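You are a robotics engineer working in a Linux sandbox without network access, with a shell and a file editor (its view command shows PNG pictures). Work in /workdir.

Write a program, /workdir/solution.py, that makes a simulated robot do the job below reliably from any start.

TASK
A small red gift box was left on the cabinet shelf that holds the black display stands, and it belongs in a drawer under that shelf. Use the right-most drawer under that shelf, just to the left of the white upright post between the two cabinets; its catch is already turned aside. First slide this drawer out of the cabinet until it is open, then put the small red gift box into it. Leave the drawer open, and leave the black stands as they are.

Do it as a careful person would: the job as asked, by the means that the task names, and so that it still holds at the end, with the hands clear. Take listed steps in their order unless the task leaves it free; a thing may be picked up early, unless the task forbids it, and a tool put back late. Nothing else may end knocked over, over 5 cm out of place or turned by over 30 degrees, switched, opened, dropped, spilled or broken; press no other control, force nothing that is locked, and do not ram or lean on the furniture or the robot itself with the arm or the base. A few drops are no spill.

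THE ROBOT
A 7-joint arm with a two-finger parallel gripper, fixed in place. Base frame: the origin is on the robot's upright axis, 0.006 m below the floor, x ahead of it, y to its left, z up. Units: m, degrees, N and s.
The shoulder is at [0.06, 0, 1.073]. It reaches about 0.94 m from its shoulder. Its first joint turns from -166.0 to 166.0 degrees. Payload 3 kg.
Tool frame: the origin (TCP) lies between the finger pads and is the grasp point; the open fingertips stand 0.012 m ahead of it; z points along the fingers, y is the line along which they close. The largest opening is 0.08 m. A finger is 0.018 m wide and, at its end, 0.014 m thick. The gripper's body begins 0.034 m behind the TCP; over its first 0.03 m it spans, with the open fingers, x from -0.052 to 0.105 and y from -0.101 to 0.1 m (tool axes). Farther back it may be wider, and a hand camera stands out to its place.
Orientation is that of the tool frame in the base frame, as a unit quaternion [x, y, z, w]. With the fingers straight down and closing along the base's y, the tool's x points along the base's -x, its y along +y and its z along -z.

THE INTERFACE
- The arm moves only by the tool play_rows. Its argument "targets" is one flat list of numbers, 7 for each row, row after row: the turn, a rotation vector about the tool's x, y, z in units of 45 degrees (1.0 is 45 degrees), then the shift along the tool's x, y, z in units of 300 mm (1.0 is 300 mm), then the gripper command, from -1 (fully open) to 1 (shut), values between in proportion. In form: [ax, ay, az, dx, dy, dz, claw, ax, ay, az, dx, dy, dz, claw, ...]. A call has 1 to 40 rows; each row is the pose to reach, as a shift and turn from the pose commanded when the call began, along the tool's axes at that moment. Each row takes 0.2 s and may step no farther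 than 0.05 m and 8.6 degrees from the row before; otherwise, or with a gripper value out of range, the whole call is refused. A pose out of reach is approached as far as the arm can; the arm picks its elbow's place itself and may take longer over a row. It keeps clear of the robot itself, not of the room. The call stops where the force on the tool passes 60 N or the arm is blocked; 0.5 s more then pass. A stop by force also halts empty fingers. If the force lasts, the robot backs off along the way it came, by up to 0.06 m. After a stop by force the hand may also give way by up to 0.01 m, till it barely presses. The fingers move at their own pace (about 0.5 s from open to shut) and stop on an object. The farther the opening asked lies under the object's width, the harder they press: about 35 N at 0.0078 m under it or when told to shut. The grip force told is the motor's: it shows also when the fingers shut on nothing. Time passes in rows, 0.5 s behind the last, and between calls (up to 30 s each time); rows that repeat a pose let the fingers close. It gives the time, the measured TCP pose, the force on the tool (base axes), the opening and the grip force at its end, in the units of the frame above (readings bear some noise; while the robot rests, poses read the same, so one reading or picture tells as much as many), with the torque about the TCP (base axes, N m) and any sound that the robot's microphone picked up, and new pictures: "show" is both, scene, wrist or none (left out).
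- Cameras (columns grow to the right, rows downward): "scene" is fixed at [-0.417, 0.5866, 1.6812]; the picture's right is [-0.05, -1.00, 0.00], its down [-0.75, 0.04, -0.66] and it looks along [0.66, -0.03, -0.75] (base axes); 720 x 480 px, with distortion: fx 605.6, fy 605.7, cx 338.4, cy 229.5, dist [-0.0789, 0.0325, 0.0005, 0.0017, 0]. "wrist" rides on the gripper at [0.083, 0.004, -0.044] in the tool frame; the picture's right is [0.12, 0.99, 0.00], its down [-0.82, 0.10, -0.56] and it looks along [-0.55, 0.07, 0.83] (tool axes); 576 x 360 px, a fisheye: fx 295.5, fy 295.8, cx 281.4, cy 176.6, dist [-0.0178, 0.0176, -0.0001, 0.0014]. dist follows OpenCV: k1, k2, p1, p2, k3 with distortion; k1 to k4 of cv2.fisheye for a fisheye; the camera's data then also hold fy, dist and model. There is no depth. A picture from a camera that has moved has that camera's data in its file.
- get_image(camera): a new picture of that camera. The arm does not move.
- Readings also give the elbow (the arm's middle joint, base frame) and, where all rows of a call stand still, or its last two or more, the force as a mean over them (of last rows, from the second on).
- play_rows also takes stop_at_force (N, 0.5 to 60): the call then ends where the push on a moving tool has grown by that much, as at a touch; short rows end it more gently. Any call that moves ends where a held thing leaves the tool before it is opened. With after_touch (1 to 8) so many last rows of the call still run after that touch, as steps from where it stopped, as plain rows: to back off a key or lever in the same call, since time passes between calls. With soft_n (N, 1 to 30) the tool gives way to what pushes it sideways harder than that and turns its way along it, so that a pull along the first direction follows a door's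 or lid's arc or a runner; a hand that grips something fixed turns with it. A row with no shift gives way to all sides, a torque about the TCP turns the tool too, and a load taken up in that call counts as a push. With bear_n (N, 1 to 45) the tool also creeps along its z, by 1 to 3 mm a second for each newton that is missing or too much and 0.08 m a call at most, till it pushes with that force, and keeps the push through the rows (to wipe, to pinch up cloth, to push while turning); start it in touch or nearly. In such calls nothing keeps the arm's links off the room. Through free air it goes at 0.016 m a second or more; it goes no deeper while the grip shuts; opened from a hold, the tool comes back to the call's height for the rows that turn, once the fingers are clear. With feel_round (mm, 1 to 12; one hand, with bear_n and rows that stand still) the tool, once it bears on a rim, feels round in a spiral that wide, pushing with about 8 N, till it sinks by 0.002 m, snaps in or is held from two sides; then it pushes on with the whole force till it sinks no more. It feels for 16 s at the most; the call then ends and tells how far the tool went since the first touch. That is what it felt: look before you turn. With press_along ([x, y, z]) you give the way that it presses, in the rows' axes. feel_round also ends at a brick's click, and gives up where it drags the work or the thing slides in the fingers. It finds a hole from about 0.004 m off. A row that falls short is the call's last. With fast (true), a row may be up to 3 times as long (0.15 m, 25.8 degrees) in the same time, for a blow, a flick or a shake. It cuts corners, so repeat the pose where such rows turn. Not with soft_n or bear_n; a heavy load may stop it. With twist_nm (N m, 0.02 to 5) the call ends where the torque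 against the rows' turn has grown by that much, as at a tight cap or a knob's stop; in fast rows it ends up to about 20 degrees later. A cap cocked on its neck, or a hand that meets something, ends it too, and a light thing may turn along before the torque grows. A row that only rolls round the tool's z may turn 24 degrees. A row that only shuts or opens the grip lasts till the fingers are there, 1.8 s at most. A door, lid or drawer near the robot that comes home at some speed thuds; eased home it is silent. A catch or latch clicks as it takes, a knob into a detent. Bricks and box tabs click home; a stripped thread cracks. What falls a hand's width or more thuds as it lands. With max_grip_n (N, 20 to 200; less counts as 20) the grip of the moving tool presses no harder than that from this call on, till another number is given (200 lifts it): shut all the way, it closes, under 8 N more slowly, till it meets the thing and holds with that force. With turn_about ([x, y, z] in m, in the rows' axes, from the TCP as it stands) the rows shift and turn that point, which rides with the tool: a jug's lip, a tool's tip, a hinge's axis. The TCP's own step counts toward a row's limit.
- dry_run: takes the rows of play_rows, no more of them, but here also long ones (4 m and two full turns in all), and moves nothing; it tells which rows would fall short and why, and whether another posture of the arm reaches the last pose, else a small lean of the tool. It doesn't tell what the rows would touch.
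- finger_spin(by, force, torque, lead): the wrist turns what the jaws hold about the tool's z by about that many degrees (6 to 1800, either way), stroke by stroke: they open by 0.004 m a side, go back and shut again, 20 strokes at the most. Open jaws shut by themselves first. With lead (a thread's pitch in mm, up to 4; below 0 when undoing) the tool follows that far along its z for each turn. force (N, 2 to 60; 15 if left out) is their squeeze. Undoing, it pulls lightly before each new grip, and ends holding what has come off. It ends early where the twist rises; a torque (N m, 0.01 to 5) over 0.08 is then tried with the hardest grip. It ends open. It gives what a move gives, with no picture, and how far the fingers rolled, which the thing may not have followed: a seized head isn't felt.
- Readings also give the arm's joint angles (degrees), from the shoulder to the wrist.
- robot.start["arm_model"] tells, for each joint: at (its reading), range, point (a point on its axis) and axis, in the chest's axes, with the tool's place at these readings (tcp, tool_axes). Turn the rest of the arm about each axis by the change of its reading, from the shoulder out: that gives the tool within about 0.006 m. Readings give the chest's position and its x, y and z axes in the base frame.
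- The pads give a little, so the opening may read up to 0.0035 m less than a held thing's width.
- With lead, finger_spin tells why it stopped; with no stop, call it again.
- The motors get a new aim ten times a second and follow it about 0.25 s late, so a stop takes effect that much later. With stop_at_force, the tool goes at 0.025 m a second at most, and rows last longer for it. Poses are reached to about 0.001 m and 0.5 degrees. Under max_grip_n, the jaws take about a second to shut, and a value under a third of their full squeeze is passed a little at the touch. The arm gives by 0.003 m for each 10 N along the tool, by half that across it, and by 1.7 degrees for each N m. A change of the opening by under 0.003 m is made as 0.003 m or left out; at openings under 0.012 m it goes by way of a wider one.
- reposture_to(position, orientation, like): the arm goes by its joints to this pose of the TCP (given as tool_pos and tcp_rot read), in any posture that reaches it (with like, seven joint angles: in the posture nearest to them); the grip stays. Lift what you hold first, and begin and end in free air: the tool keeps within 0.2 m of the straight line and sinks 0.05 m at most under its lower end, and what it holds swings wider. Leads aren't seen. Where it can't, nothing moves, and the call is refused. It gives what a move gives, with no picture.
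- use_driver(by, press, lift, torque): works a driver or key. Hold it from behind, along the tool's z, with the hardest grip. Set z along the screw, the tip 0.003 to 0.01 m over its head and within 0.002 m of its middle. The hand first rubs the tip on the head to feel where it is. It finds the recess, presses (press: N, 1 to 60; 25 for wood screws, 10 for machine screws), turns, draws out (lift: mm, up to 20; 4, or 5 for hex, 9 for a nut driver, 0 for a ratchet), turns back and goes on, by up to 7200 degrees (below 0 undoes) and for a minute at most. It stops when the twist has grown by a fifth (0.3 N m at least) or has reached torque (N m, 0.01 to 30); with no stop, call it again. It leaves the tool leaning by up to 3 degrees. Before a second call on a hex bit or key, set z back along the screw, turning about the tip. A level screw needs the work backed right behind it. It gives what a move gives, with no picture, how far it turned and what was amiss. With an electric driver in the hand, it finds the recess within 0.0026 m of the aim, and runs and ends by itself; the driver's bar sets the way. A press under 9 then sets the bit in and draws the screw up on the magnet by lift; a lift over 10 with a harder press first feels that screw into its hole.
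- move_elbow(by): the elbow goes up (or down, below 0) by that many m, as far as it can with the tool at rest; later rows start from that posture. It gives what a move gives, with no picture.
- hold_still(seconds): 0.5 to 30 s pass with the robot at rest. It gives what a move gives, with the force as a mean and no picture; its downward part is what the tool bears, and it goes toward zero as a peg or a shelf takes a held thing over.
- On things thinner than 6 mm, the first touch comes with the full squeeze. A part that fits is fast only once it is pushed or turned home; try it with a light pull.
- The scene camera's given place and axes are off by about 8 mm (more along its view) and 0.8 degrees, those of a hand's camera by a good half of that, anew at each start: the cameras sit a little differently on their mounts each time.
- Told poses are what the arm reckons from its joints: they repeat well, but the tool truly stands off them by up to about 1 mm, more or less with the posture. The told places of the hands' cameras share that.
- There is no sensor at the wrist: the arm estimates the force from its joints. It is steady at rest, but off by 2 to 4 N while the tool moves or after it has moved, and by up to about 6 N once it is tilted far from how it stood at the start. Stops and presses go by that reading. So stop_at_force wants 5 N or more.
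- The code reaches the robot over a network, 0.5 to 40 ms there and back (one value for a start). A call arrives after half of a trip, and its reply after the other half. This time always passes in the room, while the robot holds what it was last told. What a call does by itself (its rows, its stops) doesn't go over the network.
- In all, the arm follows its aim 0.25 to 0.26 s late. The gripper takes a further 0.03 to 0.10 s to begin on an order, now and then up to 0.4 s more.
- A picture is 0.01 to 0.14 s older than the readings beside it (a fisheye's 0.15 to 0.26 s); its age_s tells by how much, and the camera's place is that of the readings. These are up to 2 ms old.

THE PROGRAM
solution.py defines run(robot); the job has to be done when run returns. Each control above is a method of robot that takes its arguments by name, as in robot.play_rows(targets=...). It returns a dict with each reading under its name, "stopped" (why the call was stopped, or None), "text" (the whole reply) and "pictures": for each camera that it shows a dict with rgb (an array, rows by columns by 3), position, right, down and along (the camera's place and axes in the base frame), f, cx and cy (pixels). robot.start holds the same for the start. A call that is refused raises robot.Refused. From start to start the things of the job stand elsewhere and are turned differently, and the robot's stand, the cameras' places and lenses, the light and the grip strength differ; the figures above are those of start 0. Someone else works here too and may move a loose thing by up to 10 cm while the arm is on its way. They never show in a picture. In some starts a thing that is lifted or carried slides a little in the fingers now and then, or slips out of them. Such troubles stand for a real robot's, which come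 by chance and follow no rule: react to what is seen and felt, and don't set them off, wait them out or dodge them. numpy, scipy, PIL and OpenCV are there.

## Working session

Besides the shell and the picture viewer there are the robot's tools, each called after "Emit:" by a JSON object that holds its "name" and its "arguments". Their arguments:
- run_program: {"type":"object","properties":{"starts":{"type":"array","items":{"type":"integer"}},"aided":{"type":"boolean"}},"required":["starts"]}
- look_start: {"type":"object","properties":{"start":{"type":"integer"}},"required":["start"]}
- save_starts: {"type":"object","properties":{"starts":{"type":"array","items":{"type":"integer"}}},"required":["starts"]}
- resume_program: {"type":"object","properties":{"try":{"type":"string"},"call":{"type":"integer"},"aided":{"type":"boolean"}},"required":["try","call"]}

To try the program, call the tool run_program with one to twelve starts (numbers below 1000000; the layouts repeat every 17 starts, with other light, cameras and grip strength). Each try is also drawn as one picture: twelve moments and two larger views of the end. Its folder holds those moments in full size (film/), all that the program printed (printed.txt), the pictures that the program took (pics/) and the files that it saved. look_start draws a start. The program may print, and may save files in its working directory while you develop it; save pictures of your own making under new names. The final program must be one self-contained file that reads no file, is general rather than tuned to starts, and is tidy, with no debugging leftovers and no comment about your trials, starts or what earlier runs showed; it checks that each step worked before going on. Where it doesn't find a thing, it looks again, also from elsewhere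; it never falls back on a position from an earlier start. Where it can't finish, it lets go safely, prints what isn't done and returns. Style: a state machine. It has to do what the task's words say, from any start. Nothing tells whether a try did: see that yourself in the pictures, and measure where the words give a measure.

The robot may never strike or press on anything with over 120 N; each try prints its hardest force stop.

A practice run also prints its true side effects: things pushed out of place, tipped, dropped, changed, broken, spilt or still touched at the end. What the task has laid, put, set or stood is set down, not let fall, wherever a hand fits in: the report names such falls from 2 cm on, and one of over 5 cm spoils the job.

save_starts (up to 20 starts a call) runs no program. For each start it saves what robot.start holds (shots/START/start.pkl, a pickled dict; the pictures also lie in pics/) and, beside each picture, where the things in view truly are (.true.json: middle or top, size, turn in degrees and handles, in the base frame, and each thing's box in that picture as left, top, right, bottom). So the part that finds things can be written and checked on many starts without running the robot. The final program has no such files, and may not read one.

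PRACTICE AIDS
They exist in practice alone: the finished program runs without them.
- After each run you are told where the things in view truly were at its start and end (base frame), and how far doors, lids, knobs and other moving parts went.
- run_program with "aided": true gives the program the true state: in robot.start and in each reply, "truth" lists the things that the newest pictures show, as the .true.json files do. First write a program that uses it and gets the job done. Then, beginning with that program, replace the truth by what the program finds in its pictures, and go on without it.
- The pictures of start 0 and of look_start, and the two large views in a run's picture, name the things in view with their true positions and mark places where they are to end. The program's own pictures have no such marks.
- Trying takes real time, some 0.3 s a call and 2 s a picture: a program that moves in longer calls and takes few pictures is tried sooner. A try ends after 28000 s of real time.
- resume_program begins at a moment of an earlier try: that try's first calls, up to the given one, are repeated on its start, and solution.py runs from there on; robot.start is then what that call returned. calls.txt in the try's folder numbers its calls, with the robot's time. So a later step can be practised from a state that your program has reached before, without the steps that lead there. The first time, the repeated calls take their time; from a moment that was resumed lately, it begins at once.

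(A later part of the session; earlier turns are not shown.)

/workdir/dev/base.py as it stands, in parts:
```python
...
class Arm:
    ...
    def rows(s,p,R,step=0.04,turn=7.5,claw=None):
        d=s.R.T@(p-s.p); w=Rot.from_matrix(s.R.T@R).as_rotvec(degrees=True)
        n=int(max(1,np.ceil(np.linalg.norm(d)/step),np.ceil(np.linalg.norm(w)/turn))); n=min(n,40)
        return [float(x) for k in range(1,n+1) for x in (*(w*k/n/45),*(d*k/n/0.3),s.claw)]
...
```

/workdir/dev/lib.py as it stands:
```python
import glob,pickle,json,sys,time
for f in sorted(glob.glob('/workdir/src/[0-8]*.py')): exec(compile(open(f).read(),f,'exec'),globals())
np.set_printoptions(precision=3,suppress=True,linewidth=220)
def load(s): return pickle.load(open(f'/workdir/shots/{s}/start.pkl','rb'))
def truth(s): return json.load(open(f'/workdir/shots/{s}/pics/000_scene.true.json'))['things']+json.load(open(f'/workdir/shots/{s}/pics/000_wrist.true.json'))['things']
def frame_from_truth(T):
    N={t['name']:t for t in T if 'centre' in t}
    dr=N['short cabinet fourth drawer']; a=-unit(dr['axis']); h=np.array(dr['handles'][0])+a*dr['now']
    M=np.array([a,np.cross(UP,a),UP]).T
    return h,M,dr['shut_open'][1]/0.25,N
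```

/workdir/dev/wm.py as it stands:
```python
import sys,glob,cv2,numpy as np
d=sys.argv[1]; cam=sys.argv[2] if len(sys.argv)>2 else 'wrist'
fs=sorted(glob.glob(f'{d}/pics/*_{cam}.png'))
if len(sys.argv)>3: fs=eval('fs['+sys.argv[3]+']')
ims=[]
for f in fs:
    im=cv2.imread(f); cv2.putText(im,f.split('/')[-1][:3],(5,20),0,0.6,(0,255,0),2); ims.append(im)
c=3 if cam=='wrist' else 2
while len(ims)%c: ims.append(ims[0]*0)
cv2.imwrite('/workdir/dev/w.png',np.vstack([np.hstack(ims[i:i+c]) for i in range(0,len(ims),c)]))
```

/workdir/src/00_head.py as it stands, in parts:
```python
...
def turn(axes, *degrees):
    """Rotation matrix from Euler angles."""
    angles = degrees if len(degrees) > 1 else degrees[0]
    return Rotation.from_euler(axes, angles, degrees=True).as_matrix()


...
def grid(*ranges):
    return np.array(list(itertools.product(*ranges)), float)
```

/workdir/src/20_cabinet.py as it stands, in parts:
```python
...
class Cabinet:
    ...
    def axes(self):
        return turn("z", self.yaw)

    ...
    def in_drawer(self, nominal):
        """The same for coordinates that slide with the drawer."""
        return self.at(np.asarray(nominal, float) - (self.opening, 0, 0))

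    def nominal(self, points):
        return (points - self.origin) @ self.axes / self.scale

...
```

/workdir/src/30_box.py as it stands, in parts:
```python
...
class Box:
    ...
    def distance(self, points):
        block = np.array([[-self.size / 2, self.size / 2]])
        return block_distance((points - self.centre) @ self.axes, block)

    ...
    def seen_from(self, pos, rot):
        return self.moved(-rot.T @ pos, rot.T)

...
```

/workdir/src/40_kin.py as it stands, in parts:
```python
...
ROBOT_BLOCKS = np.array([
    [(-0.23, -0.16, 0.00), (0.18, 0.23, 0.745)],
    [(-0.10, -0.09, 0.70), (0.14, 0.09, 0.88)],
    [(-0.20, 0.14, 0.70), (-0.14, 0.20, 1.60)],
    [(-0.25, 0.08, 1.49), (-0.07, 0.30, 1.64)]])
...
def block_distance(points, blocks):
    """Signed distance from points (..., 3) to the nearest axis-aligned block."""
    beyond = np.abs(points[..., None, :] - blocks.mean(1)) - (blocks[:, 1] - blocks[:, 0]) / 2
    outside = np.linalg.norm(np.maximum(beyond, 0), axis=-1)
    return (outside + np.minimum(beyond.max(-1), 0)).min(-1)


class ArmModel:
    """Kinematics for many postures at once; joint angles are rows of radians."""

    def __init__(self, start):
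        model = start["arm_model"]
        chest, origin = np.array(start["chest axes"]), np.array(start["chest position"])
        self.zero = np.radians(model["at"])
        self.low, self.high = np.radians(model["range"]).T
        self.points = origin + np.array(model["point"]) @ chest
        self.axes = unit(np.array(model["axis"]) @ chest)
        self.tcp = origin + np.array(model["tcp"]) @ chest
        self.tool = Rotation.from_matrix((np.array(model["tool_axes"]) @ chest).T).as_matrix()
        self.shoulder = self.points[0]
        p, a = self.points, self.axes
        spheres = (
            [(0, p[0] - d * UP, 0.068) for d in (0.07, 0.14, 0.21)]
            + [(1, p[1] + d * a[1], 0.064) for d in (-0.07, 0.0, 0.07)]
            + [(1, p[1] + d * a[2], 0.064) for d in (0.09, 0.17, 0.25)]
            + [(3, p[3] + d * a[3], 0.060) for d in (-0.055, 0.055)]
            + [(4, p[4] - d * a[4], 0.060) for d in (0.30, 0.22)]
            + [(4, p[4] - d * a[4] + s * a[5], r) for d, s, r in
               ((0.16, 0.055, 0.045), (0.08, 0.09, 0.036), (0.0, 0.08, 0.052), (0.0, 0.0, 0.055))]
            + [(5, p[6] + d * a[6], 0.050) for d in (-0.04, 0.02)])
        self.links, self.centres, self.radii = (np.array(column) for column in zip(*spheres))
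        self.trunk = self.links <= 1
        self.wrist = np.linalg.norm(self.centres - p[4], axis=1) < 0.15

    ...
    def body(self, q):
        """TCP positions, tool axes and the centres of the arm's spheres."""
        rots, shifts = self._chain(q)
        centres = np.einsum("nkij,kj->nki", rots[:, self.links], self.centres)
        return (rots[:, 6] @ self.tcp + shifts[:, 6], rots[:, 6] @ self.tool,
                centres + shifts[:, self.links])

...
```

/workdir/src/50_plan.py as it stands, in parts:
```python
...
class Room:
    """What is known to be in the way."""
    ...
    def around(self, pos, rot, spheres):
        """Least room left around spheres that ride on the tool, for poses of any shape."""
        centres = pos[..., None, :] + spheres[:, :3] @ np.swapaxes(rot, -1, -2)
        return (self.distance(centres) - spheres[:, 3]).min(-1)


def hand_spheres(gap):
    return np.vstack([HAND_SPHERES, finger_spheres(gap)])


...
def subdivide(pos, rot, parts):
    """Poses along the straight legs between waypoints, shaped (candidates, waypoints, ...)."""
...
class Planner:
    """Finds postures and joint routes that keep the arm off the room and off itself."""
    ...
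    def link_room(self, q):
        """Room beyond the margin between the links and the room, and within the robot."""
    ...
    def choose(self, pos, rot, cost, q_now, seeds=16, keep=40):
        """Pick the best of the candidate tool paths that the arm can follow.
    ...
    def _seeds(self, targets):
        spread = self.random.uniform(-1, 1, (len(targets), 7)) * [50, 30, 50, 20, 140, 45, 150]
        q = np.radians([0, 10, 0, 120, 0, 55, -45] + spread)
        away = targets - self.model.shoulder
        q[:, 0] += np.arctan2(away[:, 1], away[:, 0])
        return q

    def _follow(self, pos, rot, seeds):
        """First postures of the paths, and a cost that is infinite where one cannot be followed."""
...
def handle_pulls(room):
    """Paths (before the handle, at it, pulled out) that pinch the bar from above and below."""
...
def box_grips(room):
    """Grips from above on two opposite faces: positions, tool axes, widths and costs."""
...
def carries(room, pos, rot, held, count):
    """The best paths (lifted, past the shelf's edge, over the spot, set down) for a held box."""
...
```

```bash
cd /workdir; cut -c1-200 runs/007_start3/trace.txt | sed -n 10,32p; cat > dev/plan_test.py <<'E'
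from lib import *
def setup(st):
    d=load(st); m=ArmModel(d); h,M,s,N=frame_from_truth(truth(st)); t=N['gift box']
    room=Room(Cabinet(h,np.degrees(np.arctan2(M[1,0],M[0,0])),s),Box(np.array(t['centre']),turn('z',t['yaw']),np.array(t['size'])))
    return d,room,Planner(m,room)
def purses(c): return cKDTree(c.in_drawer(np.vstack([grid(np.linspace(.06,.14,10),np.linspace(0,.11,12),(-.05,-.035)),grid(np.linspace(.165,.245,10),np.linspace(0,.11,12),(-.05,-.035,-.02,-.003))])))
if __name__=='__main__':
  for st in map(int,sys.argv[1:]):
    d,room,pl=setup(st); c=room.cabinet; q0=np.radians(d['joint angles']); m=pl.model
    c.opening=.25; room.in_tray=purses(c)
    gp,gr,gw,gc=box_grips(room)
    for k in np.argsort(gc)[:200]:
        if not np.isfinite(gc[k]) or gp[k][2]>gp[0][2]+1e-4: continue
        w,r,cc=carries(room,gp[k],gr[k],room.box.seen_from(gp[k],gr[k]),3)
        z=c.axes.T@gr[k][:,2]; x=c.axes.T@gr[k][:,0]
        q,e=pl._follow(np.tile(gp[k],(30,1,1)),np.tile(gr[k],(30,1,1,1)),pl._seeds(np.tile(gp[k],(30,1))))
        print('%.2f'%gc[k],'yaw %.0f pitch %.0f'%(np.degrees(np.arctan2(z[1],z[0])),np.degrees(np.arcsin(-z[2]))),'cam',x.round(1),cc.min().round(2) if len(cc) else None,e.min().round(2),np.degrees(q[e.argmin()]).round())
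E
cd dev; python3 plan_test.py 3
```

```text
# pull 0.7968951302665905 [ 0.9848 -0.1736  0.    ] [-0.25 -0.    0.  ]
7 9.3 repo 1.1  [0.2252, 0.5803, 0.8336] [74, 29, 5, 120, -82, 39, 50] [-1.9, 0.7, 3.5] 0.08 0.1  
8 10.9 repo 0.5  [0.2186, 0.6621, 0.8383] [90, 46, 0, 110, -122, 76, 69] [-2.9, 0.3, 6.8] 0.08 0.1  
9 11.7 play 1 {'show': 'wrist'} [0.2186, 0.662, 0.8382] [90, 46, 0, 110, -122, 76, 69] [-2.9, 0.4, 6.7] 0.08 0.0  
# handle
10 13.0 play 3  [0.2187, 0.662, 0.8382] [90, 46, 0, 110, -122, 76, 69] [-2.9, 0.4, 6.7] 0.0401 0.0  
11 13.9 play 2  [0.2514, 0.6839, 0.8375] [87, 48, -2, 104, -125, 73, 68] [-2.1, 2.0, 8.2] 0.0401 0.2  
12 15.6 play 6 {'stop_at_force': 10} [0.2685, 0.6969, 0.8387] [86, 50, -2, 101, -126, 70, 68] [-2.9, 2.3, 7.0] 0.0401 0.1  
13 16.9 play 3 {'max_grip_n': 200, 'soft_n': 12} [0.2683, 0.6971, 0.8382] [86, 50, -2, 101, -126, 71, 68] [-0.4, 3.3, 7.7] 0.0146 57.7  
14 17.6 play 1  [0.2683, 0.6971, 0.8382] [86, 50, -2, 101, -126, 71, 68] [-0.1, 3.2, 7.7] 0.0146 57.8  
# gripped
15 22.6 play 22 {'soft_n': 12} [0.1124, 0.5444, 0.8383] [97, 37, 7, 130, -112, 89, 76] [-3.5, 6.5, 6.6] 0.0146 58.2  
# pulled
16 25.1 play 11 {'stop_at_force': 10} [0.1037, 0.5359, 0.8382] [98, 36, 8, 131, -111, 90, 76] [-2.6, 7.9, 6.4] 0.0146 58.2 stopped in row 10: the force on the tool changed by as much as was asked; the
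17 25.8 play 1  [0.1039, 0.5361, 0.8382] [98, 36, 8, 131, -111, 90, 76] [-6.9, 3.6, 6.3] 0.0146 57.8  
18 27.5 play 3  [0.1039, 0.5362, 0.8382] [98, 36, 8, 131, -111, 90, 76] [-2.4, 2.3, 6.2] 0.0395 0.1  
19 28.4 play 2 {'show': 'wrist'} [0.0864, 0.5171, 0.8394] [99, 35, 10, 134, -108, 92, 77] [-1.4, 2.3, 8.5] 0.0395 0.2  
20 29.7 play 3  [0.0862, 0.5175, 0.8387] [99, 36, 10, 134, -108, 92, 78] [-1.5, 2.5, 8.8] 0.0796 0.2  
21 31.4 repo 0.4  [0.14, 0.4104, 0.9096] [80, 22, 29, 148, -93, 102, 82] [-3.1, 2.7, 7.3] 0.0796 0.0  
22 33.3 repo 0.2  [-0.03, 0.6237, 0.9866] [87, 29, 30, 103, -70, 84, 72] [-2.4, 1.0, 5.0] 0.0796 0.1  
23 35.0 repo 1.2  [0.0688, 0.6041, 1.0097] [86, 22, 13, 98, -33, 79, 63] [-2.4, 0.3, 0.5] 0.0796 0.0  
24 36.6 repo 2.8  [0.1351, 0.6214, 1.0949] [84, 15, -3, 94, 4, 75, 54] [-0.6, -2.4, -0.2] 0.0796 0.1  
25 37.3 play 1 {'show': 'wrist'} [0.135, 0.6214, 1.095] [84, 15, -3, 94, 4, 75, 54] [-0.9, -2.5, -0.4] 0.0796 0.0  
2.07 yaw -22 pitch 70 cam [-0.9  0.3 -0.3] 1.71 inf [100.  46. -34.  70.   9.  58.  50.]
2.11 yaw -22 pitch 65 cam [-0.8  0.3 -0.4] 2.04 inf [ 85.  40.  -9.  74. -18.  54.  64.]
2.16 yaw -22 pitch 60 cam [-0.8  0.3 -0.5] 1.88 inf [ 70.  39.  13.  76. -41.  55.  76.]
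2.19 yaw -22 pitch 40 cam [-0.6  0.2 -0.8] None inf [102.  39. -30.  86. -41.  38.  88.]
2.19 yaw -22 pitch 40 cam [ 0.6 -0.2  0.8] 2.66 inf [ 85.  36.  -5.  84. -58.  46. -85.]
2.19 yaw -22 pitch 55 cam [-0.8  0.3 -0.6] 2.22 inf [112.  47. -46.  81.   3.  43.  58.]
2.21 yaw -22 pitch 45 cam [ 0.7 -0.3  0.7] 2.41 inf [ 88.  37. -10.  83. -47.  44. -92.]
2.21 yaw -22 pitch 45 cam [-0.7  0.3 -0.7] 2.82 inf [105.  41. -34.  85. -28.  38.  79.]
2.21 yaw -22 pitch 50 cam [-0.7  0.3 -0.6] 2.32 inf [ 71.  64.  40.  41.  95. -33. -90.]
2.21 yaw -22 pitch 50 cam [ 0.7 -0.3  0.6] 2.32 inf [ 75.  37.   6.  81. -50.  50. -94.]
2.87 yaw -22 pitch 55 cam [ 0.8 -0.3  0.6] 2.27 inf [ 48.  47.  48.  76. -72.  66. -92.]
3.04 yaw -22 pitch 75 cam [ 0.9 -0.4  0.3] 1.69 inf [  55.   49.   37.   63.  -42.   71. -110.]
3.04 yaw -22 pitch 75 cam [-0.9  0.4 -0.3] 1.9 inf [  41.   70.   82.   61.  -84.   89. -209.]
3.19 yaw -22 pitch 70 cam [ 0.9 -0.3  0.3] 1.71 inf [  69.   42.   14.   69.  -29.   61. -113.]
3.60 yaw 68 pitch 50 cam [0.3 0.7 0.6] 2.6 inf [ 76.  34.  -6.  87.  50.  37. 104.]
4.22 yaw 68 pitch 55 cam [0.3 0.8 0.6] 2.54 inf [  28.   53.   60.   86.  -30.   37. -209.]
4.23 yaw -22 pitch 65 cam [ 0.8 -0.3  0.4] 2.03 inf [  50.   48.   45.   70.  -59.   67. -100.]
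4.70 yaw -22 pitch 60 cam [ 0.8 -0.3  0.5] 1.88 inf [  88.   39.  -13.   77.  -21.   49. -112.]
5.98 yaw 68 pitch 50 cam [-0.3 -0.7 -0.6] 2.59 inf [ 97.  39. -34.  85.  69.  47. -82.]
```

```bash
cd /workdir/dev; cat > t.py <<'E'
from plan_test import *
d,room,pl=setup(3); c=room.cabinet; m=pl.model; c.opening=.25
q=np.radians([[85.,40,-9,74,-18,54,64]]); p,r,L=m.body(q)
print(np.c_[c.nominal(L[0]),m.radii,room.distance(L[0])-m.radii,block_distance(L[0],ROBOT_BLOCKS)-m.radii,m.trunk,m.wrist]); print(pl.link_room(q),c.nominal(p))
E
python3 t.py
```

```text
[[-0.692 -0.38   0.179  0.068  0.424  0.055  1.     0.   ]
 [-0.692 -0.38   0.103  0.068  0.416 -0.015  1.     0.   ]
 [-0.692 -0.38   0.027  0.068  0.415 -0.085  1.     0.   ]
 [-0.643 -0.438  0.255  0.064  0.436  0.129  1.     0.   ]
 [-0.692 -0.38   0.255  0.064  0.446  0.129  1.     0.   ]
 [-0.742 -0.322  0.255  0.064  0.466  0.123  1.     0.   ]
 [-0.644 -0.339  0.33   0.064  0.422  0.157  1.     0.   ]
 [-0.602 -0.303  0.397  0.064  0.414  0.148  1.     0.   ]
 [-0.559 -0.267  0.464  0.064  0.42   0.15   1.     0.   ]
 [-0.431 -0.253  0.468  0.06   0.353  0.234  0.     0.   ]
 [-0.496 -0.154  0.456  0.06   0.368  0.137  0.     0.   ]
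 [-0.366 -0.134  0.507  0.06   0.294  0.211  0.     0.   ]
 [-0.298 -0.093  0.472  0.06   0.234  0.27   0.     0.   ]
 [-0.283 -0.02   0.424  0.045  0.254  0.324  0.     0.   ]
 [-0.238  0.047  0.375  0.036  0.237  0.398  0.     1.   ]
 [-0.163  0.081  0.344  0.052  0.158  0.457  0.     1.   ]
 [-0.11   0.02   0.377  0.055  0.107  0.466  0.     1.   ]
 [-0.016  0.075  0.326  0.05   0.047  0.575  0.     1.   ]
 [ 0.009  0.065  0.267  0.05   0.     0.568  0.     0.   ]]
[-0.02] [[0.042 0.051 0.188]]
```

```bash
cd /workdir/dev; sed -i 's/for d in (-0.04, 0.02)\])/for d in (-0.085, -0.145)])/' ../src/40_kin.py; cat > plan_all.py <<'E'
from plan_test import *
def yp(c,r):
    z=c.axes.T@r[:,2]; x=c.axes.T@r[:,0]
    return 'yaw %.0f pitch %.0f cam %s'%(np.degrees(np.arctan2(z[1],z[0])),np.degrees(np.arcsin(-z[2])),x.round(1))
for st in range(17):
    d,room,pl=setup(st); c=room.cabinet; q0=np.radians(d['joint angles']); m=pl.model
    t=time.time()
    pos,rot,cost=handle_pulls(room)
    try:
        i,q=pl.choose(*subdivide(pos,rot,5),cost,q0); print(st,'pull',yp(c,rot[i,0]),c.nominal(pos[i,2])[0].round(2),cost[i].round(2),np.degrees(q).round(),'%.1fs'%(time.time()-t))
    except StepFailed: print(st,'pull FAIL')
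    c.opening=.25; room.in_tray=purses(c); t=time.time()
    gp,gr,gw,gc=box_grips(room); rows=[]
    for k in np.argsort(gc)[:24]:
        if not np.isfinite(gc[k]): break
        for w_,r_,c_ in zip(*carries(room,gp[k],gr[k],room.box.seen_from(gp[k],gr[k]),3)):
            rows.append((np.vstack([gp[k]-0.08*gr[k][:,2],w_]),np.concatenate([gr[k][None],r_]),gw[k],gc[k]+c_))
    try:
        pos,rot,width,cost=(np.array(x) for x in zip(*rows))
        i,q=pl.choose(*subdivide(pos,rot,3),cost,q0,seeds=8); room.box=None
        print('    grip',yp(c,rot[i,0]),'->',yp(c,rot[i,-1]),c.nominal(pos[i,-1]),cost[i].round(2),cost.min().round(2),room.around(pos[i,[1,-1]],rot[i,[1,-1]],hand_spheres(.07)),np.degrees(q).round(),'%.1fs'%(time.time()-t))
    except Exception as e: print('    grip FAIL',e)
E
python3 plan_all.py
```

```text
0 pull yaw -20 pitch -0 cam [-0.3 -0.9 -0. ] -0.25 0.92 [  75.   55.   35.  108. -116.  108.   59.] 0.2s
    grip yaw -2 pitch 40 cam [ 0.6 -0.   0.8] -> yaw -42 pitch 40 cam [ 0.5 -0.4  0.8] [-0.06  -0.05   0.033] 5.1 4.77 [0.011 0.013] [ 92.  26.   5.  91. -62.  48. -87.] 5.9s
1 pull yaw 40 pitch -0 cam [-0.6  0.8 -0. ] -0.13 6.41 [ 15.  13.   1. 143. 110.  81. -68.] 1.0s
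    grip yaw 55 pitch 60 cam [-0.5 -0.7 -0.5] -> yaw -55 pitch 60 cam [-0.5  0.7 -0.5] [-0.08  -0.06   0.029] 3.06 3.0 [0.014 0.023] [104.  -7. -50. 106.  18.  58. -52.] 5.7s
2 pull yaw 30 pitch -0 cam [-0.5  0.9 -0. ] -0.25 1.15 [-90.  36.  11. 127. 113.  77. -76.] 0.2s
    grip yaw 10 pitch 70 cam [-0.9 -0.2 -0.3] -> yaw -50 pitch 70 cam [-0.6  0.7 -0.3] [-0.09  -0.05   0.027] 2.33 2.33 [0.035 0.019] [-44.  -1.  -1. 118.   4.  43. -11.] 5.7s
3 pull yaw -10 pitch -0 cam [-0.2 -1.  -0. ] -0.25 0.8 [  80.   46.   10.  110. -127.   81.   67.] 0.2s
    grip yaw -22 pitch 65 cam [-0.8  0.3 -0.4] -> yaw -42 pitch 65 cam [-0.7  0.6 -0.4] [-0.07  -0.05   0.033] 4.06 3.78 [0.018 0.016] [ 92.  33. -16.  74. -14.  61.  62.] 5.7s
4 pull yaw 10 pitch -0 cam [-0.2  1.  -0. ] -0.25 0.81 [ 37.  48.   1. 105. 117.  76. -66.] 0.2s
    grip yaw 4 pitch 65 cam [-0.9 -0.1 -0.4] -> yaw -46 pitch 65 cam [-0.6  0.6 -0.4] [-0.08  -0.05   0.026] 3.83 3.68 [0.013 0.015] [ 26.  16.  42. 107.   1.  38. -28.] 5.4s
5 pull yaw -20 pitch -0 cam [-0.3 -0.9 -0. ] -0.19 4.27 [  89.   21.    6.  134. -114.   82.   67.] 0.4s
    grip yaw -42 pitch 60 cam [ 0.6 -0.6  0.5] -> yaw -52 pitch 60 cam [ 0.5 -0.7  0.5] [-0.08  -0.06   0.029] 2.5 2.46 [0.019 0.02 ] [ 76.  20.  19.  75. -36.  85. -91.] 5.6s
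6 pull yaw 40 pitch -0 cam [-0.6  0.8 -0. ] -0.25 1.51 [-89.  31.  10. 120.  95.  82. -61.] 0.2s
    grip yaw 24 pitch 60 cam [-0.8 -0.4 -0.5] -> yaw -46 pitch 60 cam [-0.6  0.6 -0.5] [-0.08  -0.05   0.034] 3.91 3.86 [0.015 0.025] [-32.   4. -23. 101.  25.  54. -50.] 5.5s
7 pull yaw 40 pitch -0 cam [-0.6  0.8 -0. ] -0.25 1.5 [ 53.  31.   1. 122. 106.  81. -64.] 0.2s
    grip yaw -20 pitch 65 cam [-0.8  0.3 -0.4] -> yaw -60 pitch 65 cam [-0.4  0.8 -0.4] [-0.09  -0.06   0.028] 2.84 2.64 [0.019 0.017] [ 84.   5.   5. 102. -13.  51.  30.] 5.5s
8 pull yaw -20 pitch -0 cam [-0.3 -0.9 -0. ] -0.25 0.94 [  73.   42.    6.  116. -126.   81.   70.] 0.2s
    grip yaw 56 pitch 50 cam [0.4 0.6 0.6] -> yaw -44 pitch 50 cam [ 0.6 -0.5  0.6] [-0.07  -0.05   0.026] 5.83 4.54 [0.008 0.014] [  13.   59.   77.   90.  -54.   39. -186.] 3.6s
9 pull yaw 10 pitch -0 cam [ 0.2 -1.  -0. ] -0.25 0.83 [ 40.  32.  12. 135. 125.  77.  97.] 0.2s
    grip yaw -34 pitch 70 cam [ 0.8 -0.5  0.3] -> yaw -54 pitch 70 cam [ 0.6 -0.8  0.3] [-0.09  -0.06   0.027] 5.3 4.39 [0.013 0.016] [  95.   -3.   -6.  121.  -14.   46. -142.] 5.2s
10 pull yaw -20 pitch -0 cam [-0.3 -0.9 -0. ] -0.25 0.94 [  80.   45.    6.  107. -120.   79.   64.] 0.2s
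    grip yaw 35 pitch 65 cam [-0.7 -0.5 -0.4] -> yaw -45 pitch 65 cam [-0.6  0.6 -0.4] [-0.08  -0.05   0.033] 3.96 3.96 [0.015 0.02 ] [ 69.  27.   3.  81.   4.  47. -12.] 5.8s
11 pull yaw -30 pitch 12 cam [-0.5 -0.9 -0. ] -0.25 1.4 [ 93.  21.  -1. 124. -99.  69.  55.] 0.2s
    grip yaw -33 pitch 70 cam [-0.8  0.5 -0.3] -> yaw -53 pitch 70 cam [-0.6  0.7 -0.3] [-0.09  -0.05   0.028] 2.84 2.84 [0.016 0.025] [ 77.  20.   6.  73. -20.  79.  66.] 5.5s
12 pull yaw -40 pitch -0 cam [-0.6 -0.8 -0. ] -0.25 1.42 [  83.   36.  -14.  126. -109.   76.   76.] 0.2s
    grip yaw 1 pitch 65 cam [-0.9 -0.  -0.4] -> yaw -49 pitch 65 cam [-0.6  0.7 -0.4] [-0.08  -0.05   0.027] 3.4 3.15 [0.014 0.016] [ 65.   9.  -4. 108. -10.  39.  23.] 5.9s
13 pull yaw 0 pitch -0 cam [-0. -1. -0.] -0.25 0.77 [  83.   44.   17.  113. -136.   81.   65.] 0.2s
    grip yaw -37 pitch 60 cam [-0.7  0.5 -0.5] -> yaw -27 pitch 60 cam [-0.8  0.4 -0.5] [-0.06  -0.05   0.033] 4.49 4.07 [0.013 0.013] [ 97.  50.  -6.  42. -25.  83.  82.] 5.7s
14 pull yaw -20 pitch -0 cam [-0.3 -0.9 -0. ] -0.25 0.94 [  52.   38.   -8.  124. -109.   79.   75.] 0.2s
    grip yaw 11 pitch 65 cam [-0.9 -0.2 -0.4] -> yaw -39 pitch 65 cam [-0.7  0.6 -0.4] [-0.07  -0.05   0.033] 4.45 4.42 [0.012 0.017] [ 41.  19.  -9.  95. -11.  44.  31.] 5.5s
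15 pull yaw -30 pitch -0 cam [-0.5 -0.9 -0. ] -0.25 1.23 [  87.   25.   -4.  128. -105.   81.   64.] 0.2s
    grip yaw -15 pitch 65 cam [-0.9  0.2 -0.4] -> yaw -45 pitch 65 cam [-0.6  0.6 -0.4] [-0.08  -0.05   0.034] 3.52 3.31 [0.017 0.024] [ 65.  12.   6.  88. -21.  64.  51.] 6.0s
16 pull yaw 0 pitch -0 cam [ 0.  1. -0.] -0.25 0.77 [-55.  55.  16.  94. 119.  61. -70.] 0.2s
    grip yaw 13 pitch 55 cam [-0.8 -0.2 -0.6] -> yaw -47 pitch 55 cam [-0.6  0.6 -0.6] [-0.07  -0.05   0.026] 3.78 3.71 [0.013 0.017] [-14.  18.  -9. 101.  40.  40. -67.] 5.7s
```

```bash
cd /workdir; python3 - <<'E'
import re
s=open('src/40_kin.py').read()
a=s.index('    beyond = np.abs(points[..., None, :]'); b=s.index('\n\nclass ArmModel')
s=s[:a]+'''    columns = np.ascontiguousarray(np.moveaxis(points, -1, 0))
    nearest = np.inf
    for low, high in blocks:
        x, y, z = (np.maximum(a - column, column - b) for column, a, b in zip(columns, low, high))
        outside = np.sqrt(sum(np.maximum(beyond, 0) ** 2 for beyond in (x, y, z)))
        nearest = np.minimum(nearest, outside + np.minimum(np.maximum(np.maximum(x, y), z), 0))
    return nearest
'''+s[b:]
open('src/40_kin.py','w').write(s)
E
cat src/[0-6]*.py dev/aided.py dev/logger.py > solution.py
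```

```text
(no output)
```

Emit:
{"name": "run_program", "arguments": {"starts": [1,2,3,4], "aided": true}}

```text
start 1: the program ran to its end; ended at 108 s after 64 calls; force stops 0; side effects: none; picture: runs/008_start1/film.png
truly, at the start (base frame, m): short cabinet fourth drawer middle [0.6, 0.473, 0.945], slid to 0.0 (shut 0.0, open 0.27); gift box middle [0.381, 0.552, 1.144], turned 9.0 degrees; short cabinet fourth drawer catch middle [0.529, 0.343, 1.066], turned to 90.0 degrees (shut 0.0, open 90.0); plate easel middle [0.611, 0.488, 1.487], turned -56.0 degrees; display stand middle [0.537, 0.502, 1.134], turned -45.0 degrees; copper tumbler middle [0.645, 0.4, 1.133], turned 94.0 degrees; brass wall plate middle [0.607, 0.485, 1.539], turned -56.0 degrees
truly, at the end (base frame, m): short cabinet fourth drawer middle [0.406, 0.286, 0.945], slid to 0.2697 (shut 0.0, open 0.27); gift box middle [0.469, 0.26, 0.961], turned -101.0 degrees; short cabinet fourth drawer top [0.425, 0.304, 0.907], turned -46.0 degrees; short cabinet fourth drawer catch middle [0.529, 0.343, 1.066], turned to 90.0 degrees (shut 0.0, open 90.0); copper tumbler middle [0.645, 0.4, 1.133], turned 94.0 degrees; display stand middle [0.537, 0.502, 1.134], turned -45.0 degrees; leather purse middle [0.415, 0.375, 0.952], turned -44.0 degrees; leather purse middle [0.411, 0.374, 0.934], turned -45.0 degrees; leather purse middle [0.333, 0.296, 0.916], turned -46.0 degrees; bag of wadding middle [0.754, 0.238, 1.124]; plate easel middle [0.611, 0.488, 1.487], turned -56.0 degrees; leather purse middle [0.414, 0.373, 0.916], turned -45.0 degrees; display stand middle [0.614, 0.58, 1.134], turned -44.0 degrees; brass wall plate middle [0.607, 0.485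, 1.539], turned -56.0 degrees; display stand middle [0.404, 0.65, 1.134], turned -47.0 degrees; long cabinet first drawer catch middle [0.754, 0.109, 1.021], turned to -0.0 degrees (shut 0.0, open 90.0)
truly, parts that move: short cabinet fourth drawer slides from 0 (shut) to 270 (open) mm: 0 at the start, 0 to 269.9 on the way, 269.7 at the end; short cabinet fourth drawer catch turns from 0 (shut) to 90 (open) degrees: 90 at the start, 90 to 90 on the way, 90 at the end; short cabinet third drawer catch turns from 0 (shut) to 90 (open) degrees: -0 at the start, -0 to -0 on the way, -0 at the end; short cabinet third drawer slides from 0 (shut) to 270 (open) mm: 0 at the start, 0 to 0 on the way, 0 at the end; long cabinet first drawer catch turns from 0 (shut) to 90 (open) degrees: -0 at the start, -0 to -0 on the way, -0 at the end; long cabinet first drawer slides from 0 (shut) to 270 (open) mm: 0 at the start, 0 to 0 on the way, 0 at the end

start 2: the program ran to its end; ended at 92 s after 59 calls; force stops 0; side effects: none; picture: runs/008_start2/film.png
truly, at the start (base frame, m): short cabinet fourth drawer middle [0.491, -0.631, 0.841], slid to 0.0 (shut 0.0, open 0.24); gift box middle [0.52, -0.441, 1.019], turned 54.0 degrees
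truly, at the end (base frame, m): short cabinet fourth drawer middle [0.325, -0.458, 0.841], slid to 0.2392 (shut 0.0, open 0.24); gift box middle [0.302, -0.504, 0.855], turned -6.0 degrees; short cabinet fourth drawer top [0.341, -0.476, 0.807], turned -136.0 degrees; short cabinet fourth drawer catch middle [0.375, -0.568, 0.949], turned to 90.0 degrees (shut 0.0, open 90.0); display stand middle [0.513, -0.569, 1.009], turned -139.0 degrees; leather purse middle [0.404, -0.466, 0.847], turned -134.0 degrees; leather purse middle [0.403, -0.463, 0.831], turned -134.0 degrees; leather purse middle [0.334, -0.394, 0.815], turned -136.0 degrees; leather purse middle [0.402, -0.466, 0.815], turned -135.0 degrees; bag of wadding middle [0.283, -0.767, 1.0]; plate easel middle [0.505, -0.641, 1.323], turned -146.0 degrees; display stand middle [0.573, -0.645, 1.009], turned -137.0 degrees; brass wall plate middle [0.502, -0.637, 1.369], turned -146.0 degrees; long cabinet first drawer catch middle [0.168, -0.768, 0.909], turned to -0.0 degrees (shut 0.0, open 90.0); display stand middle [0.652, -0.453, 1.009], turned -137.0 degrees; short cabinet third drawer catch middle [0.608, -0.344, 0.909], turned to -0.0 degrees (shut 0.0, open 90.0)
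truly, parts that move: short cabinet fourth drawer slides from 0 (shut) to 240 (open) mm: 0 at the start, 0 to 239.8 on the way, 239.2 at the end; short cabinet fourth drawer catch turns from 0 (shut) to 90 (open) degrees: 90 at the start, 90 to 90 on the way, 90 at the end; short cabinet third drawer catch turns from 0 (shut) to 90 (open) degrees: -0 at the start, -0 to -0 on the way, -0 at the end; short cabinet third drawer slides from 0 (shut) to 240 (open) mm: 0 at the start, 0 to 0 on the way, 0 at the end; long cabinet first drawer catch turns from 0 (shut) to 90 (open) degrees: -0 at the start, -0 to -0 on the way, -0 at the end; long cabinet first drawer slides from 0 (shut) to 240 (open) mm: 0 at the start, 0 to 0 on the way, 0 at the end

start 3: the program ran to its end; ended at 83 s after 55 calls; force stops 0; side effects: none; picture: runs/008_start3/film.png
truly, at the start (base frame, m): short cabinet fourth drawer middle [0.362, 0.787, 0.823], slid to 0.0 (shut 0.0, open 0.23); gift box middle [0.269, 0.758, 0.992], turned -157.0 degrees; bag of wadding middle [0.495, 0.589, 0.975]; short cabinet fourth drawer catch middle [0.303, 0.676, 0.926], turned to 90.0 degrees (shut 0.0, open 90.0); long cabinet first drawer catch middle [0.496, 0.478, 0.888], turned to -0.0 degrees (shut 0.0, open 90.0); display stand middle [0.378, 0.74, 0.981], turned -46.0 degrees; plate easel middle [0.372, 0.8, 1.285], turned -56.0 degrees; picture frame middle [0.634, 0.605, 1.226], turned -45.0 degrees; picture frame middle [0.634, 0.607, 1.236], turned -45.0 degrees; picture frame middle [0.633, 0.606, 1.256], turned -45.0 degrees; picture frame middle [0.636, 0.606, 1.246], turned -46.0 degrees; brass wall plate middle [0.368, 0.798, 1.329], turned -56.0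 degrees; picture frame middle [0.637, 0.606, 1.266], turned -46.0 degrees; picture frame middle [0.636, 0.605, 1.276], turned -45.0 degrees; picture frame middle [0.636, 0.607, 1.286], turned -45.0 degrees; picture frame middle [0.637, 0.606, 1.296], turned -45.0 degrees
truly, at the end (base frame, m): short cabinet fourth drawer middle [0.198, 0.627, 0.823], slid to 0.2292 (shut 0.0, open 0.23); gift box middle [0.246, 0.598, 0.837], turned 173.0 degrees; short cabinet fourth drawer top [0.215, 0.643, 0.79], turned -46.0 degrees; short cabinet fourth drawer catch middle [0.303, 0.676, 0.926], turned to 90.0 degrees (shut 0.0, open 90.0); display stand middle [0.378, 0.74, 0.981], turned -46.0 degrees; leather purse middle [0.205, 0.703, 0.828], turned -43.0 degrees; leather purse middle [0.202, 0.702, 0.813], turned -44.0 degrees; leather purse middle [0.136, 0.635, 0.798], turned -45.0 degrees; display stand middle [0.257, 0.872, 0.981], turned -47.0 degrees; leather purse middle [0.205, 0.701, 0.798], turned -44.0 degrees; plate easel middle [0.372, 0.8, 1.285], turned -56.0 degrees; bag of wadding middle [0.495, 0.589, 0.975]; display stand middle [0.438, 0.804, 0.981], turned -44.0 degrees; display stand middle [0.319, 0.931, 0.981], turned -49.0 degrees; brass wall plate middle [0.368, 0.798, 1.329], turned -56.0 degrees; short cabinet third drawer catch middle [0.086, 0.897, 0.888], turned to -0.0 degrees (shut 0.0, open 90.0)
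truly, parts that move: short cabinet fourth drawer slides from 0 (shut) to 230 (open) mm: 0 at the start, 0 to 230.2 on the way, 229.2 at the end; short cabinet fourth drawer catch turns from 0 (shut) to 90 (open) degrees: 90 at the start, 90 to 90 on the way, 90 at the end; long cabinet first drawer catch turns from 0 (shut) to 90 (open) degrees: -0 at the start, -0 to -0 on the way, -0 at the end; short cabinet third drawer catch turns from 0 (shut) to 90 (open) degrees: -0 at the start, -0 to -0 on the way, -0 at the end; short cabinet third drawer slides from 0 (shut) to 230 (open) mm: 0 at the start, 0 to 0 on the way, 0 at the end; long cabinet first drawer slides from 0 (shut) to 230 (open) mm: 0 at the start, 0 to 0 on the way, 0 at the end

start 4: the program ran to its end; ended at 87 s after 56 calls; force stops 0; side effects: none; picture: runs/008_start4/film.png
truly, at the start (base frame, m): short cabinet fourth drawer middle [0.49, 0.732, 0.821], slid to 0.0 (shut 0.0, open 0.233); gift box middle [0.331, 0.661, 0.991], turned 92.0 degrees; short cabinet second glass door middle [-0.074, 0.669, 1.215], slid to 0.4164 (shut 0.0, open 0.466); short cabinet third drawer catch middle [0.21, 0.621, 0.887], turned to -0.0 degrees (shut 0.0, open 90.0); display stand middle [0.076, 0.718, 0.982], turned 15.0 degrees; short cabinet second drawer catch middle [-0.065, 0.632, 0.887], turned to -0.0 degrees (shut 0.0, open 90.0); short cabinet first glass door middle [-0.191, 0.662, 1.215], slid to 0.0 (shut 0.0, open 0.513); display stand middle [0.242, 0.723, 0.982], turned 2.0 degrees; display stand middle [-0.093, 0.737, 0.982], turned -1.0 degrees
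truly, at the end (base frame, m): short cabinet fourth drawer middle [0.481, 0.501, 0.821], slid to 0.2316 (shut 0.0, open 0.233); gift box middle [0.555, 0.548, 0.835], turned 42.0 degrees; short cabinet fourth drawer top [0.482, 0.524, 0.788], turned -2.0 degrees; short cabinet fourth drawer catch middle [0.524, 0.609, 0.925], turned to 90.0 degrees (shut 0.0, open 90.0); display stand middle [0.424, 0.712, 0.982], turned -4.0 degrees; leather purse middle [0.433, 0.562, 0.827], turned 0.0 degrees; leather purse middle [0.432, 0.559, 0.811], turned -1.0 degrees; leather purse middle [0.429, 0.463, 0.796], turned -2.0 degrees; leather purse middle [0.434, 0.56, 0.796], turned -1.0 degrees; bag of wadding middle [0.726, 0.678, 0.975]; plate easel middle [0.488, 0.748, 1.289], turned -12.0 degrees; display stand middle [0.425, 0.806, 0.982], turned -7.0 degrees; brass wall plate middle [0.487, 0.744, 1.334], turned -12.0 degrees; long cabinet first drawer catch middle [0.803, 0.598, 0.887], turned to -0.0 degrees (shut 0.0, open 90.0); display stand middle [0.242, 0.723, 0.982], turned 2.0 degrees; hand bell middle [0.553, 0.859, 1.016], turned -112.0 degrees
truly, parts that move: short cabinet fourth drawer slides from 0 (shut) to 233 (open) mm: 0 at the start, 0 to 233 on the way, 231.6 at the end; short cabinet second glass door slides from 0 (shut) to 466 (open) mm: 416.4 at the start, 416.4 to 416.4 on the way, 416.4 at the end; short cabinet third drawer catch turns from 0 (shut) to 90 (open) degrees: -0 at the start, -0 to -0 on the way, -0 at the end; short cabinet second drawer catch turns from 0 (shut) to 90 (open) degrees: -0 at the start, -0 to -0 on the way, -0 at the end; short cabinet first glass door slides from 0 (shut) to 513 (open) mm: 0 at the start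, 0 to 0 on the way, 0 at the end; short cabinet fourth drawer catch turns from 0 (shut) to 90 (open) degrees: 90 at the start, 90 to 90 on the way, 90 at the end; short cabinet third drawer slides from 0 (shut) to 233 (open) mm: 0 at the start, 0 to 0 on the way, 0 at the end; long cabinet first drawer catch turns from 0 (shut) to 90 (open) degrees: -0 at the start, -0 to -0 on the way, -0 at the end
```

View /workdir/runs/008_start1/film.png

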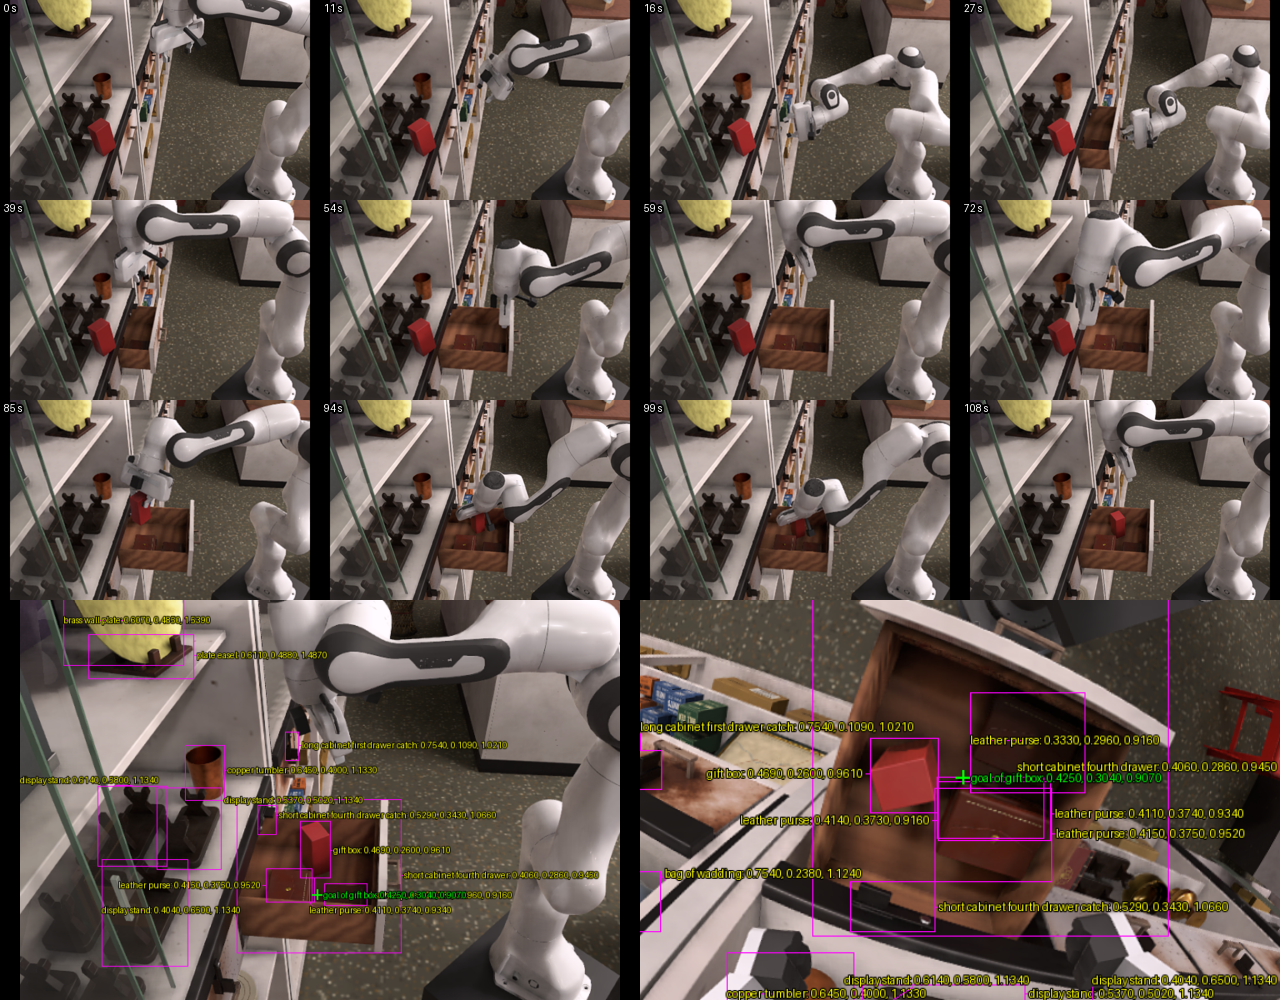

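```bash
cd /workdir; sed -n '/# pregrip/,/# end/p' runs/008_start1/trace.txt | cut -c1-330 | head -22; grep -h "^# \(down\|cpu\)" runs/008*/trace.txt
```

```text
# pregrip [0. 0. 0.]
47 77.5 play 9  [0.3807, 0.553, 1.1781] [83, 2, -28, 108, 28, 50, -58] [0.2, 0.2, -2.5] 0.0799 0.0  
48 78.2 play 1 {'show': 'wrist'} [0.3807, 0.5528, 1.178] [83, 2, -28, 108, 28, 51, -58] [0.1, 0.1, -2.4] 0.0799 0.0  
# atgrip
49 80.6 play 3 {'max_grip_n': 25} [0.3808, 0.5528, 1.1781] [83, 2, -28, 108, 28, 51, -58] [-0.2, -0.4, -2.5] 0.0429 25.8  
50 81.7 play 3  [0.3818, 0.5517, 1.1963] [83, 1, -28, 106, 27, 53, -56] [1.5, -1.2, -3.8] 0.0429 25.2  
51 82.4 play 1 {'show': 'wrist'} [0.3817, 0.5516, 1.1966] [83, 1, -28, 106, 27, 53, -56] [1.5, -1.2, -3.8] 0.0429 24.7  
# held
52 85.2 play 11  [0.4007, 0.3876, 1.1973] [81, -22, -35, 126, 13, 54, -58] [1.2, -0.1, -4.3] 0.0427 24.8  
53 90.1 play 22  [0.4725, 0.2592, 1.1974] [30, -25, 7, 133, -24, 53, 59] [-0.8, 2.7, -2.1] 0.0427 24.5  
54 92.8 play 11  [0.4714, 0.2592, 1.0249] [23, -14, 12, 147, -38, 31, 77] [-0.2, 0.9, 0.2] 0.0427 24.4  
55 93.6 play 1 {'show': 'both'} [0.4714, 0.2593, 1.0253] [23, -14, 12, 147, -38, 31, 77] [-0.2, 1.0, 0.1] 0.0427 25.2  
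# held
56 97.6 play 20 {'stop_at_force': 6} [0.4712, 0.2592, 0.9967] [21, -11, 13, 148, -44, 27, 82] [0.5, -1.7, 1.1] 0.0427 25.0 stopped in row 17: the force on the tool changed by as much as was asked; the commanded pose now lies on the row's line, as far along as the tool got 
# down [-0.0003 -0.0003  0.0019]
57 98.9 play 3  [0.4713, 0.2592, 0.9967] [21, -11, 13, 148, -44, 27, 82] [0.7, -1.4, 0.2] 0.0626 0.1  
58 100.5 play 5  [0.4709, 0.2591, 1.096] [26, -21, 11, 143, -29, 40, 67] [0.9, 0.1, -0.9] 0.0626 0.1  
59 101.8 play 3  [0.4709, 0.2591, 1.096] [26, -21, 11, 143, -29, 40, 67] [0.7, 0.2, -0.7] 0.0797 0.0  
60 102.5 play 1 {'show': 'wrist'} [0.4709, 0.2591, 1.096] [26, -21, 11, 143, -29, 40, 67] [0.7, 0.2, -0.7] 0.0797 0.0  
61 104.7 repo 2.8  [0.321, 0.2646, 1.2755] [42, -29, 4, 116, 0, 97, 24] [1.9, -1.4, -1.4] 0.0797 0.1  
62 105.4 play 1 {'show': 'wrist'} [0.3212, 0.2644, 1.2756] [42, -29, 4, 116, 0, 97, 24] [1.7, -0.9, -1.3] 0.0797 0.0  
# end 4.1820330268416846e-11
# down [-0.0003 -0.0003  0.0019]
# cpu 4.509166405
# down [ 0.0004 -0.0006  0.0008]
# cpu 4.071600549
# down [0.     0.0001 0.0014]
# cpu 4.351281476
# down [0.0009 0.0001 0.0249]
# cpu 3.60730064
```

```bash
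cd /workdir; sed -n '/# atgrip/,/# end/p' runs/008_start4/trace.txt | cut -c1-200 | head -14; python3 - <<'E'
import sys; sys.path.insert(0,'/workdir/dev')
from lib import *
log=pickle.load(open('/workdir/runs/008_start4/log.pkl','rb'))
for i,(n,kw,r) in enumerate(log):
    if i>38:
        b=[t for t in r['truth'] if t['name']=='gift box']
        print(i,np.array(b[0]['centre'])-r['tool_pos'] if b else None,b and b[0]['tilt'],b and b[0]['foot_top_z'])
E
```

```text
# atgrip
41 64.7 play 3 {'max_grip_n': 25} [0.3301, 0.661, 1.0173] [54, 23, 14, 104, 10, 32, -34] [1.2, -1.6, -0.7] 0.0467 23.9  
42 65.8 play 3  [0.331, 0.6607, 1.0359] [54, 22, 14, 103, 10, 34, -34] [0.2, -0.6, -1.5] 0.0464 23.9  
43 66.6 play 1 {'show': 'wrist'} [0.331, 0.6608, 1.036] [54, 22, 14, 103, 10, 34, -34] [0.5, -0.7, -1.4] 0.0464 23.3  
# held
44 68.9 play 9  [0.4181, 0.5599, 1.035] [42, 14, 15, 113, 20, 35, -51] [-1.1, 0.7, -1.7] 0.0462 23.2  
45 71.5 play 10  [0.5279, 0.5249, 1.0359] [52, 18, -4, 108, -3, 29, 9] [0.1, -0.3, -1.8] 0.0462 23.1  
46 74.0 play 10  [0.5301, 0.5247, 0.8921] [54, 32, -6, 110, -2, 13, 10] [-0.5, -0.7, -2.1] 0.0462 22.6  
47 74.8 play 1 {'show': 'both'} [0.5294, 0.5252, 0.8917] [54, 32, -6, 110, -2, 13, 10] [-0.7, -0.9, -1.8] 0.0462 22.5  
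# held
48 76.7 play 20 {'stop_at_force': 6} [0.5295, 0.5251, 0.8864] [54, 33, -6, 110, -2, 12, 10] [-0.3, -1.8, -0.6] 0.0462 22.8 stopped in row 7: the force on the tool changed by as much as was asked; the 
# down [0.0009 0.0001 0.0249]
49 78.0 play 3  [0.5293, 0.5253, 0.8865] [53, 33, -5, 110, -2, 12, 9] [0.6, -1.7, -0.2] 0.0662 0.1  
50 79.6 play 5  [0.5292, 0.5249, 0.9863] [53, 23, -5, 110, -3, 23, 9] [-0.1, -1.1, -1.4] 0.0662 0.1  
39 [ 0.002  0.    -0.026] 0 [0.944, 1.037]
40 [ 0.001  0.001 -0.026] 0 [0.944, 1.037]
41 [-0.     0.    -0.026] 0 [0.944, 1.037]
42 [ 0.     0.    -0.043] 0 [0.946, 1.039]
43 [ 0.     0.    -0.043] 0 [0.946, 1.039]
44 [-0.001  0.019 -0.04 ] 28 [0.945, 1.045]
45 [ 0.012  0.011 -0.043] 24 [0.942, 1.043]
46 [ 0.011  0.009 -0.048] 19 [0.794, 0.894]
47 [ 0.011  0.009 -0.048] 19 [0.793, 0.894]
48 [ 0.011  0.01  -0.047] 20 [0.788, 0.889]
49 [ 0.026  0.023 -0.051] 0 [0.788, 0.882]
50 [ 0.026  0.023 -0.151] 0 [0.788, 0.882]
51 [ 0.026  0.023 -0.151] 0 [0.788, 0.882]
52 [ 0.026  0.023 -0.151] 0 [0.788, 0.882]
53 [ 0.11   0.108 -0.263] 0 [0.788, 0.882]
54 [ 0.109  0.108 -0.263] 0 [0.788, 0.882]
55 [ 0.042  0.053 -0.242] 0 [0.788, 0.882]
56 [ 0.042  0.053 -0.241] 0 [0.788, 0.882]
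```

```bash
cd /workdir; python3 dev/wm.py runs/008_start4 wrist 1:19; python3 -c "
import cv2; im=cv2.imread('dev/w.png'); cv2.imwrite('dev/w.png',cv2.resize(im,None,fx=0.85,fy=0.85,interpolation=cv2.INTER_AREA))"
```

```text
(no output)
```

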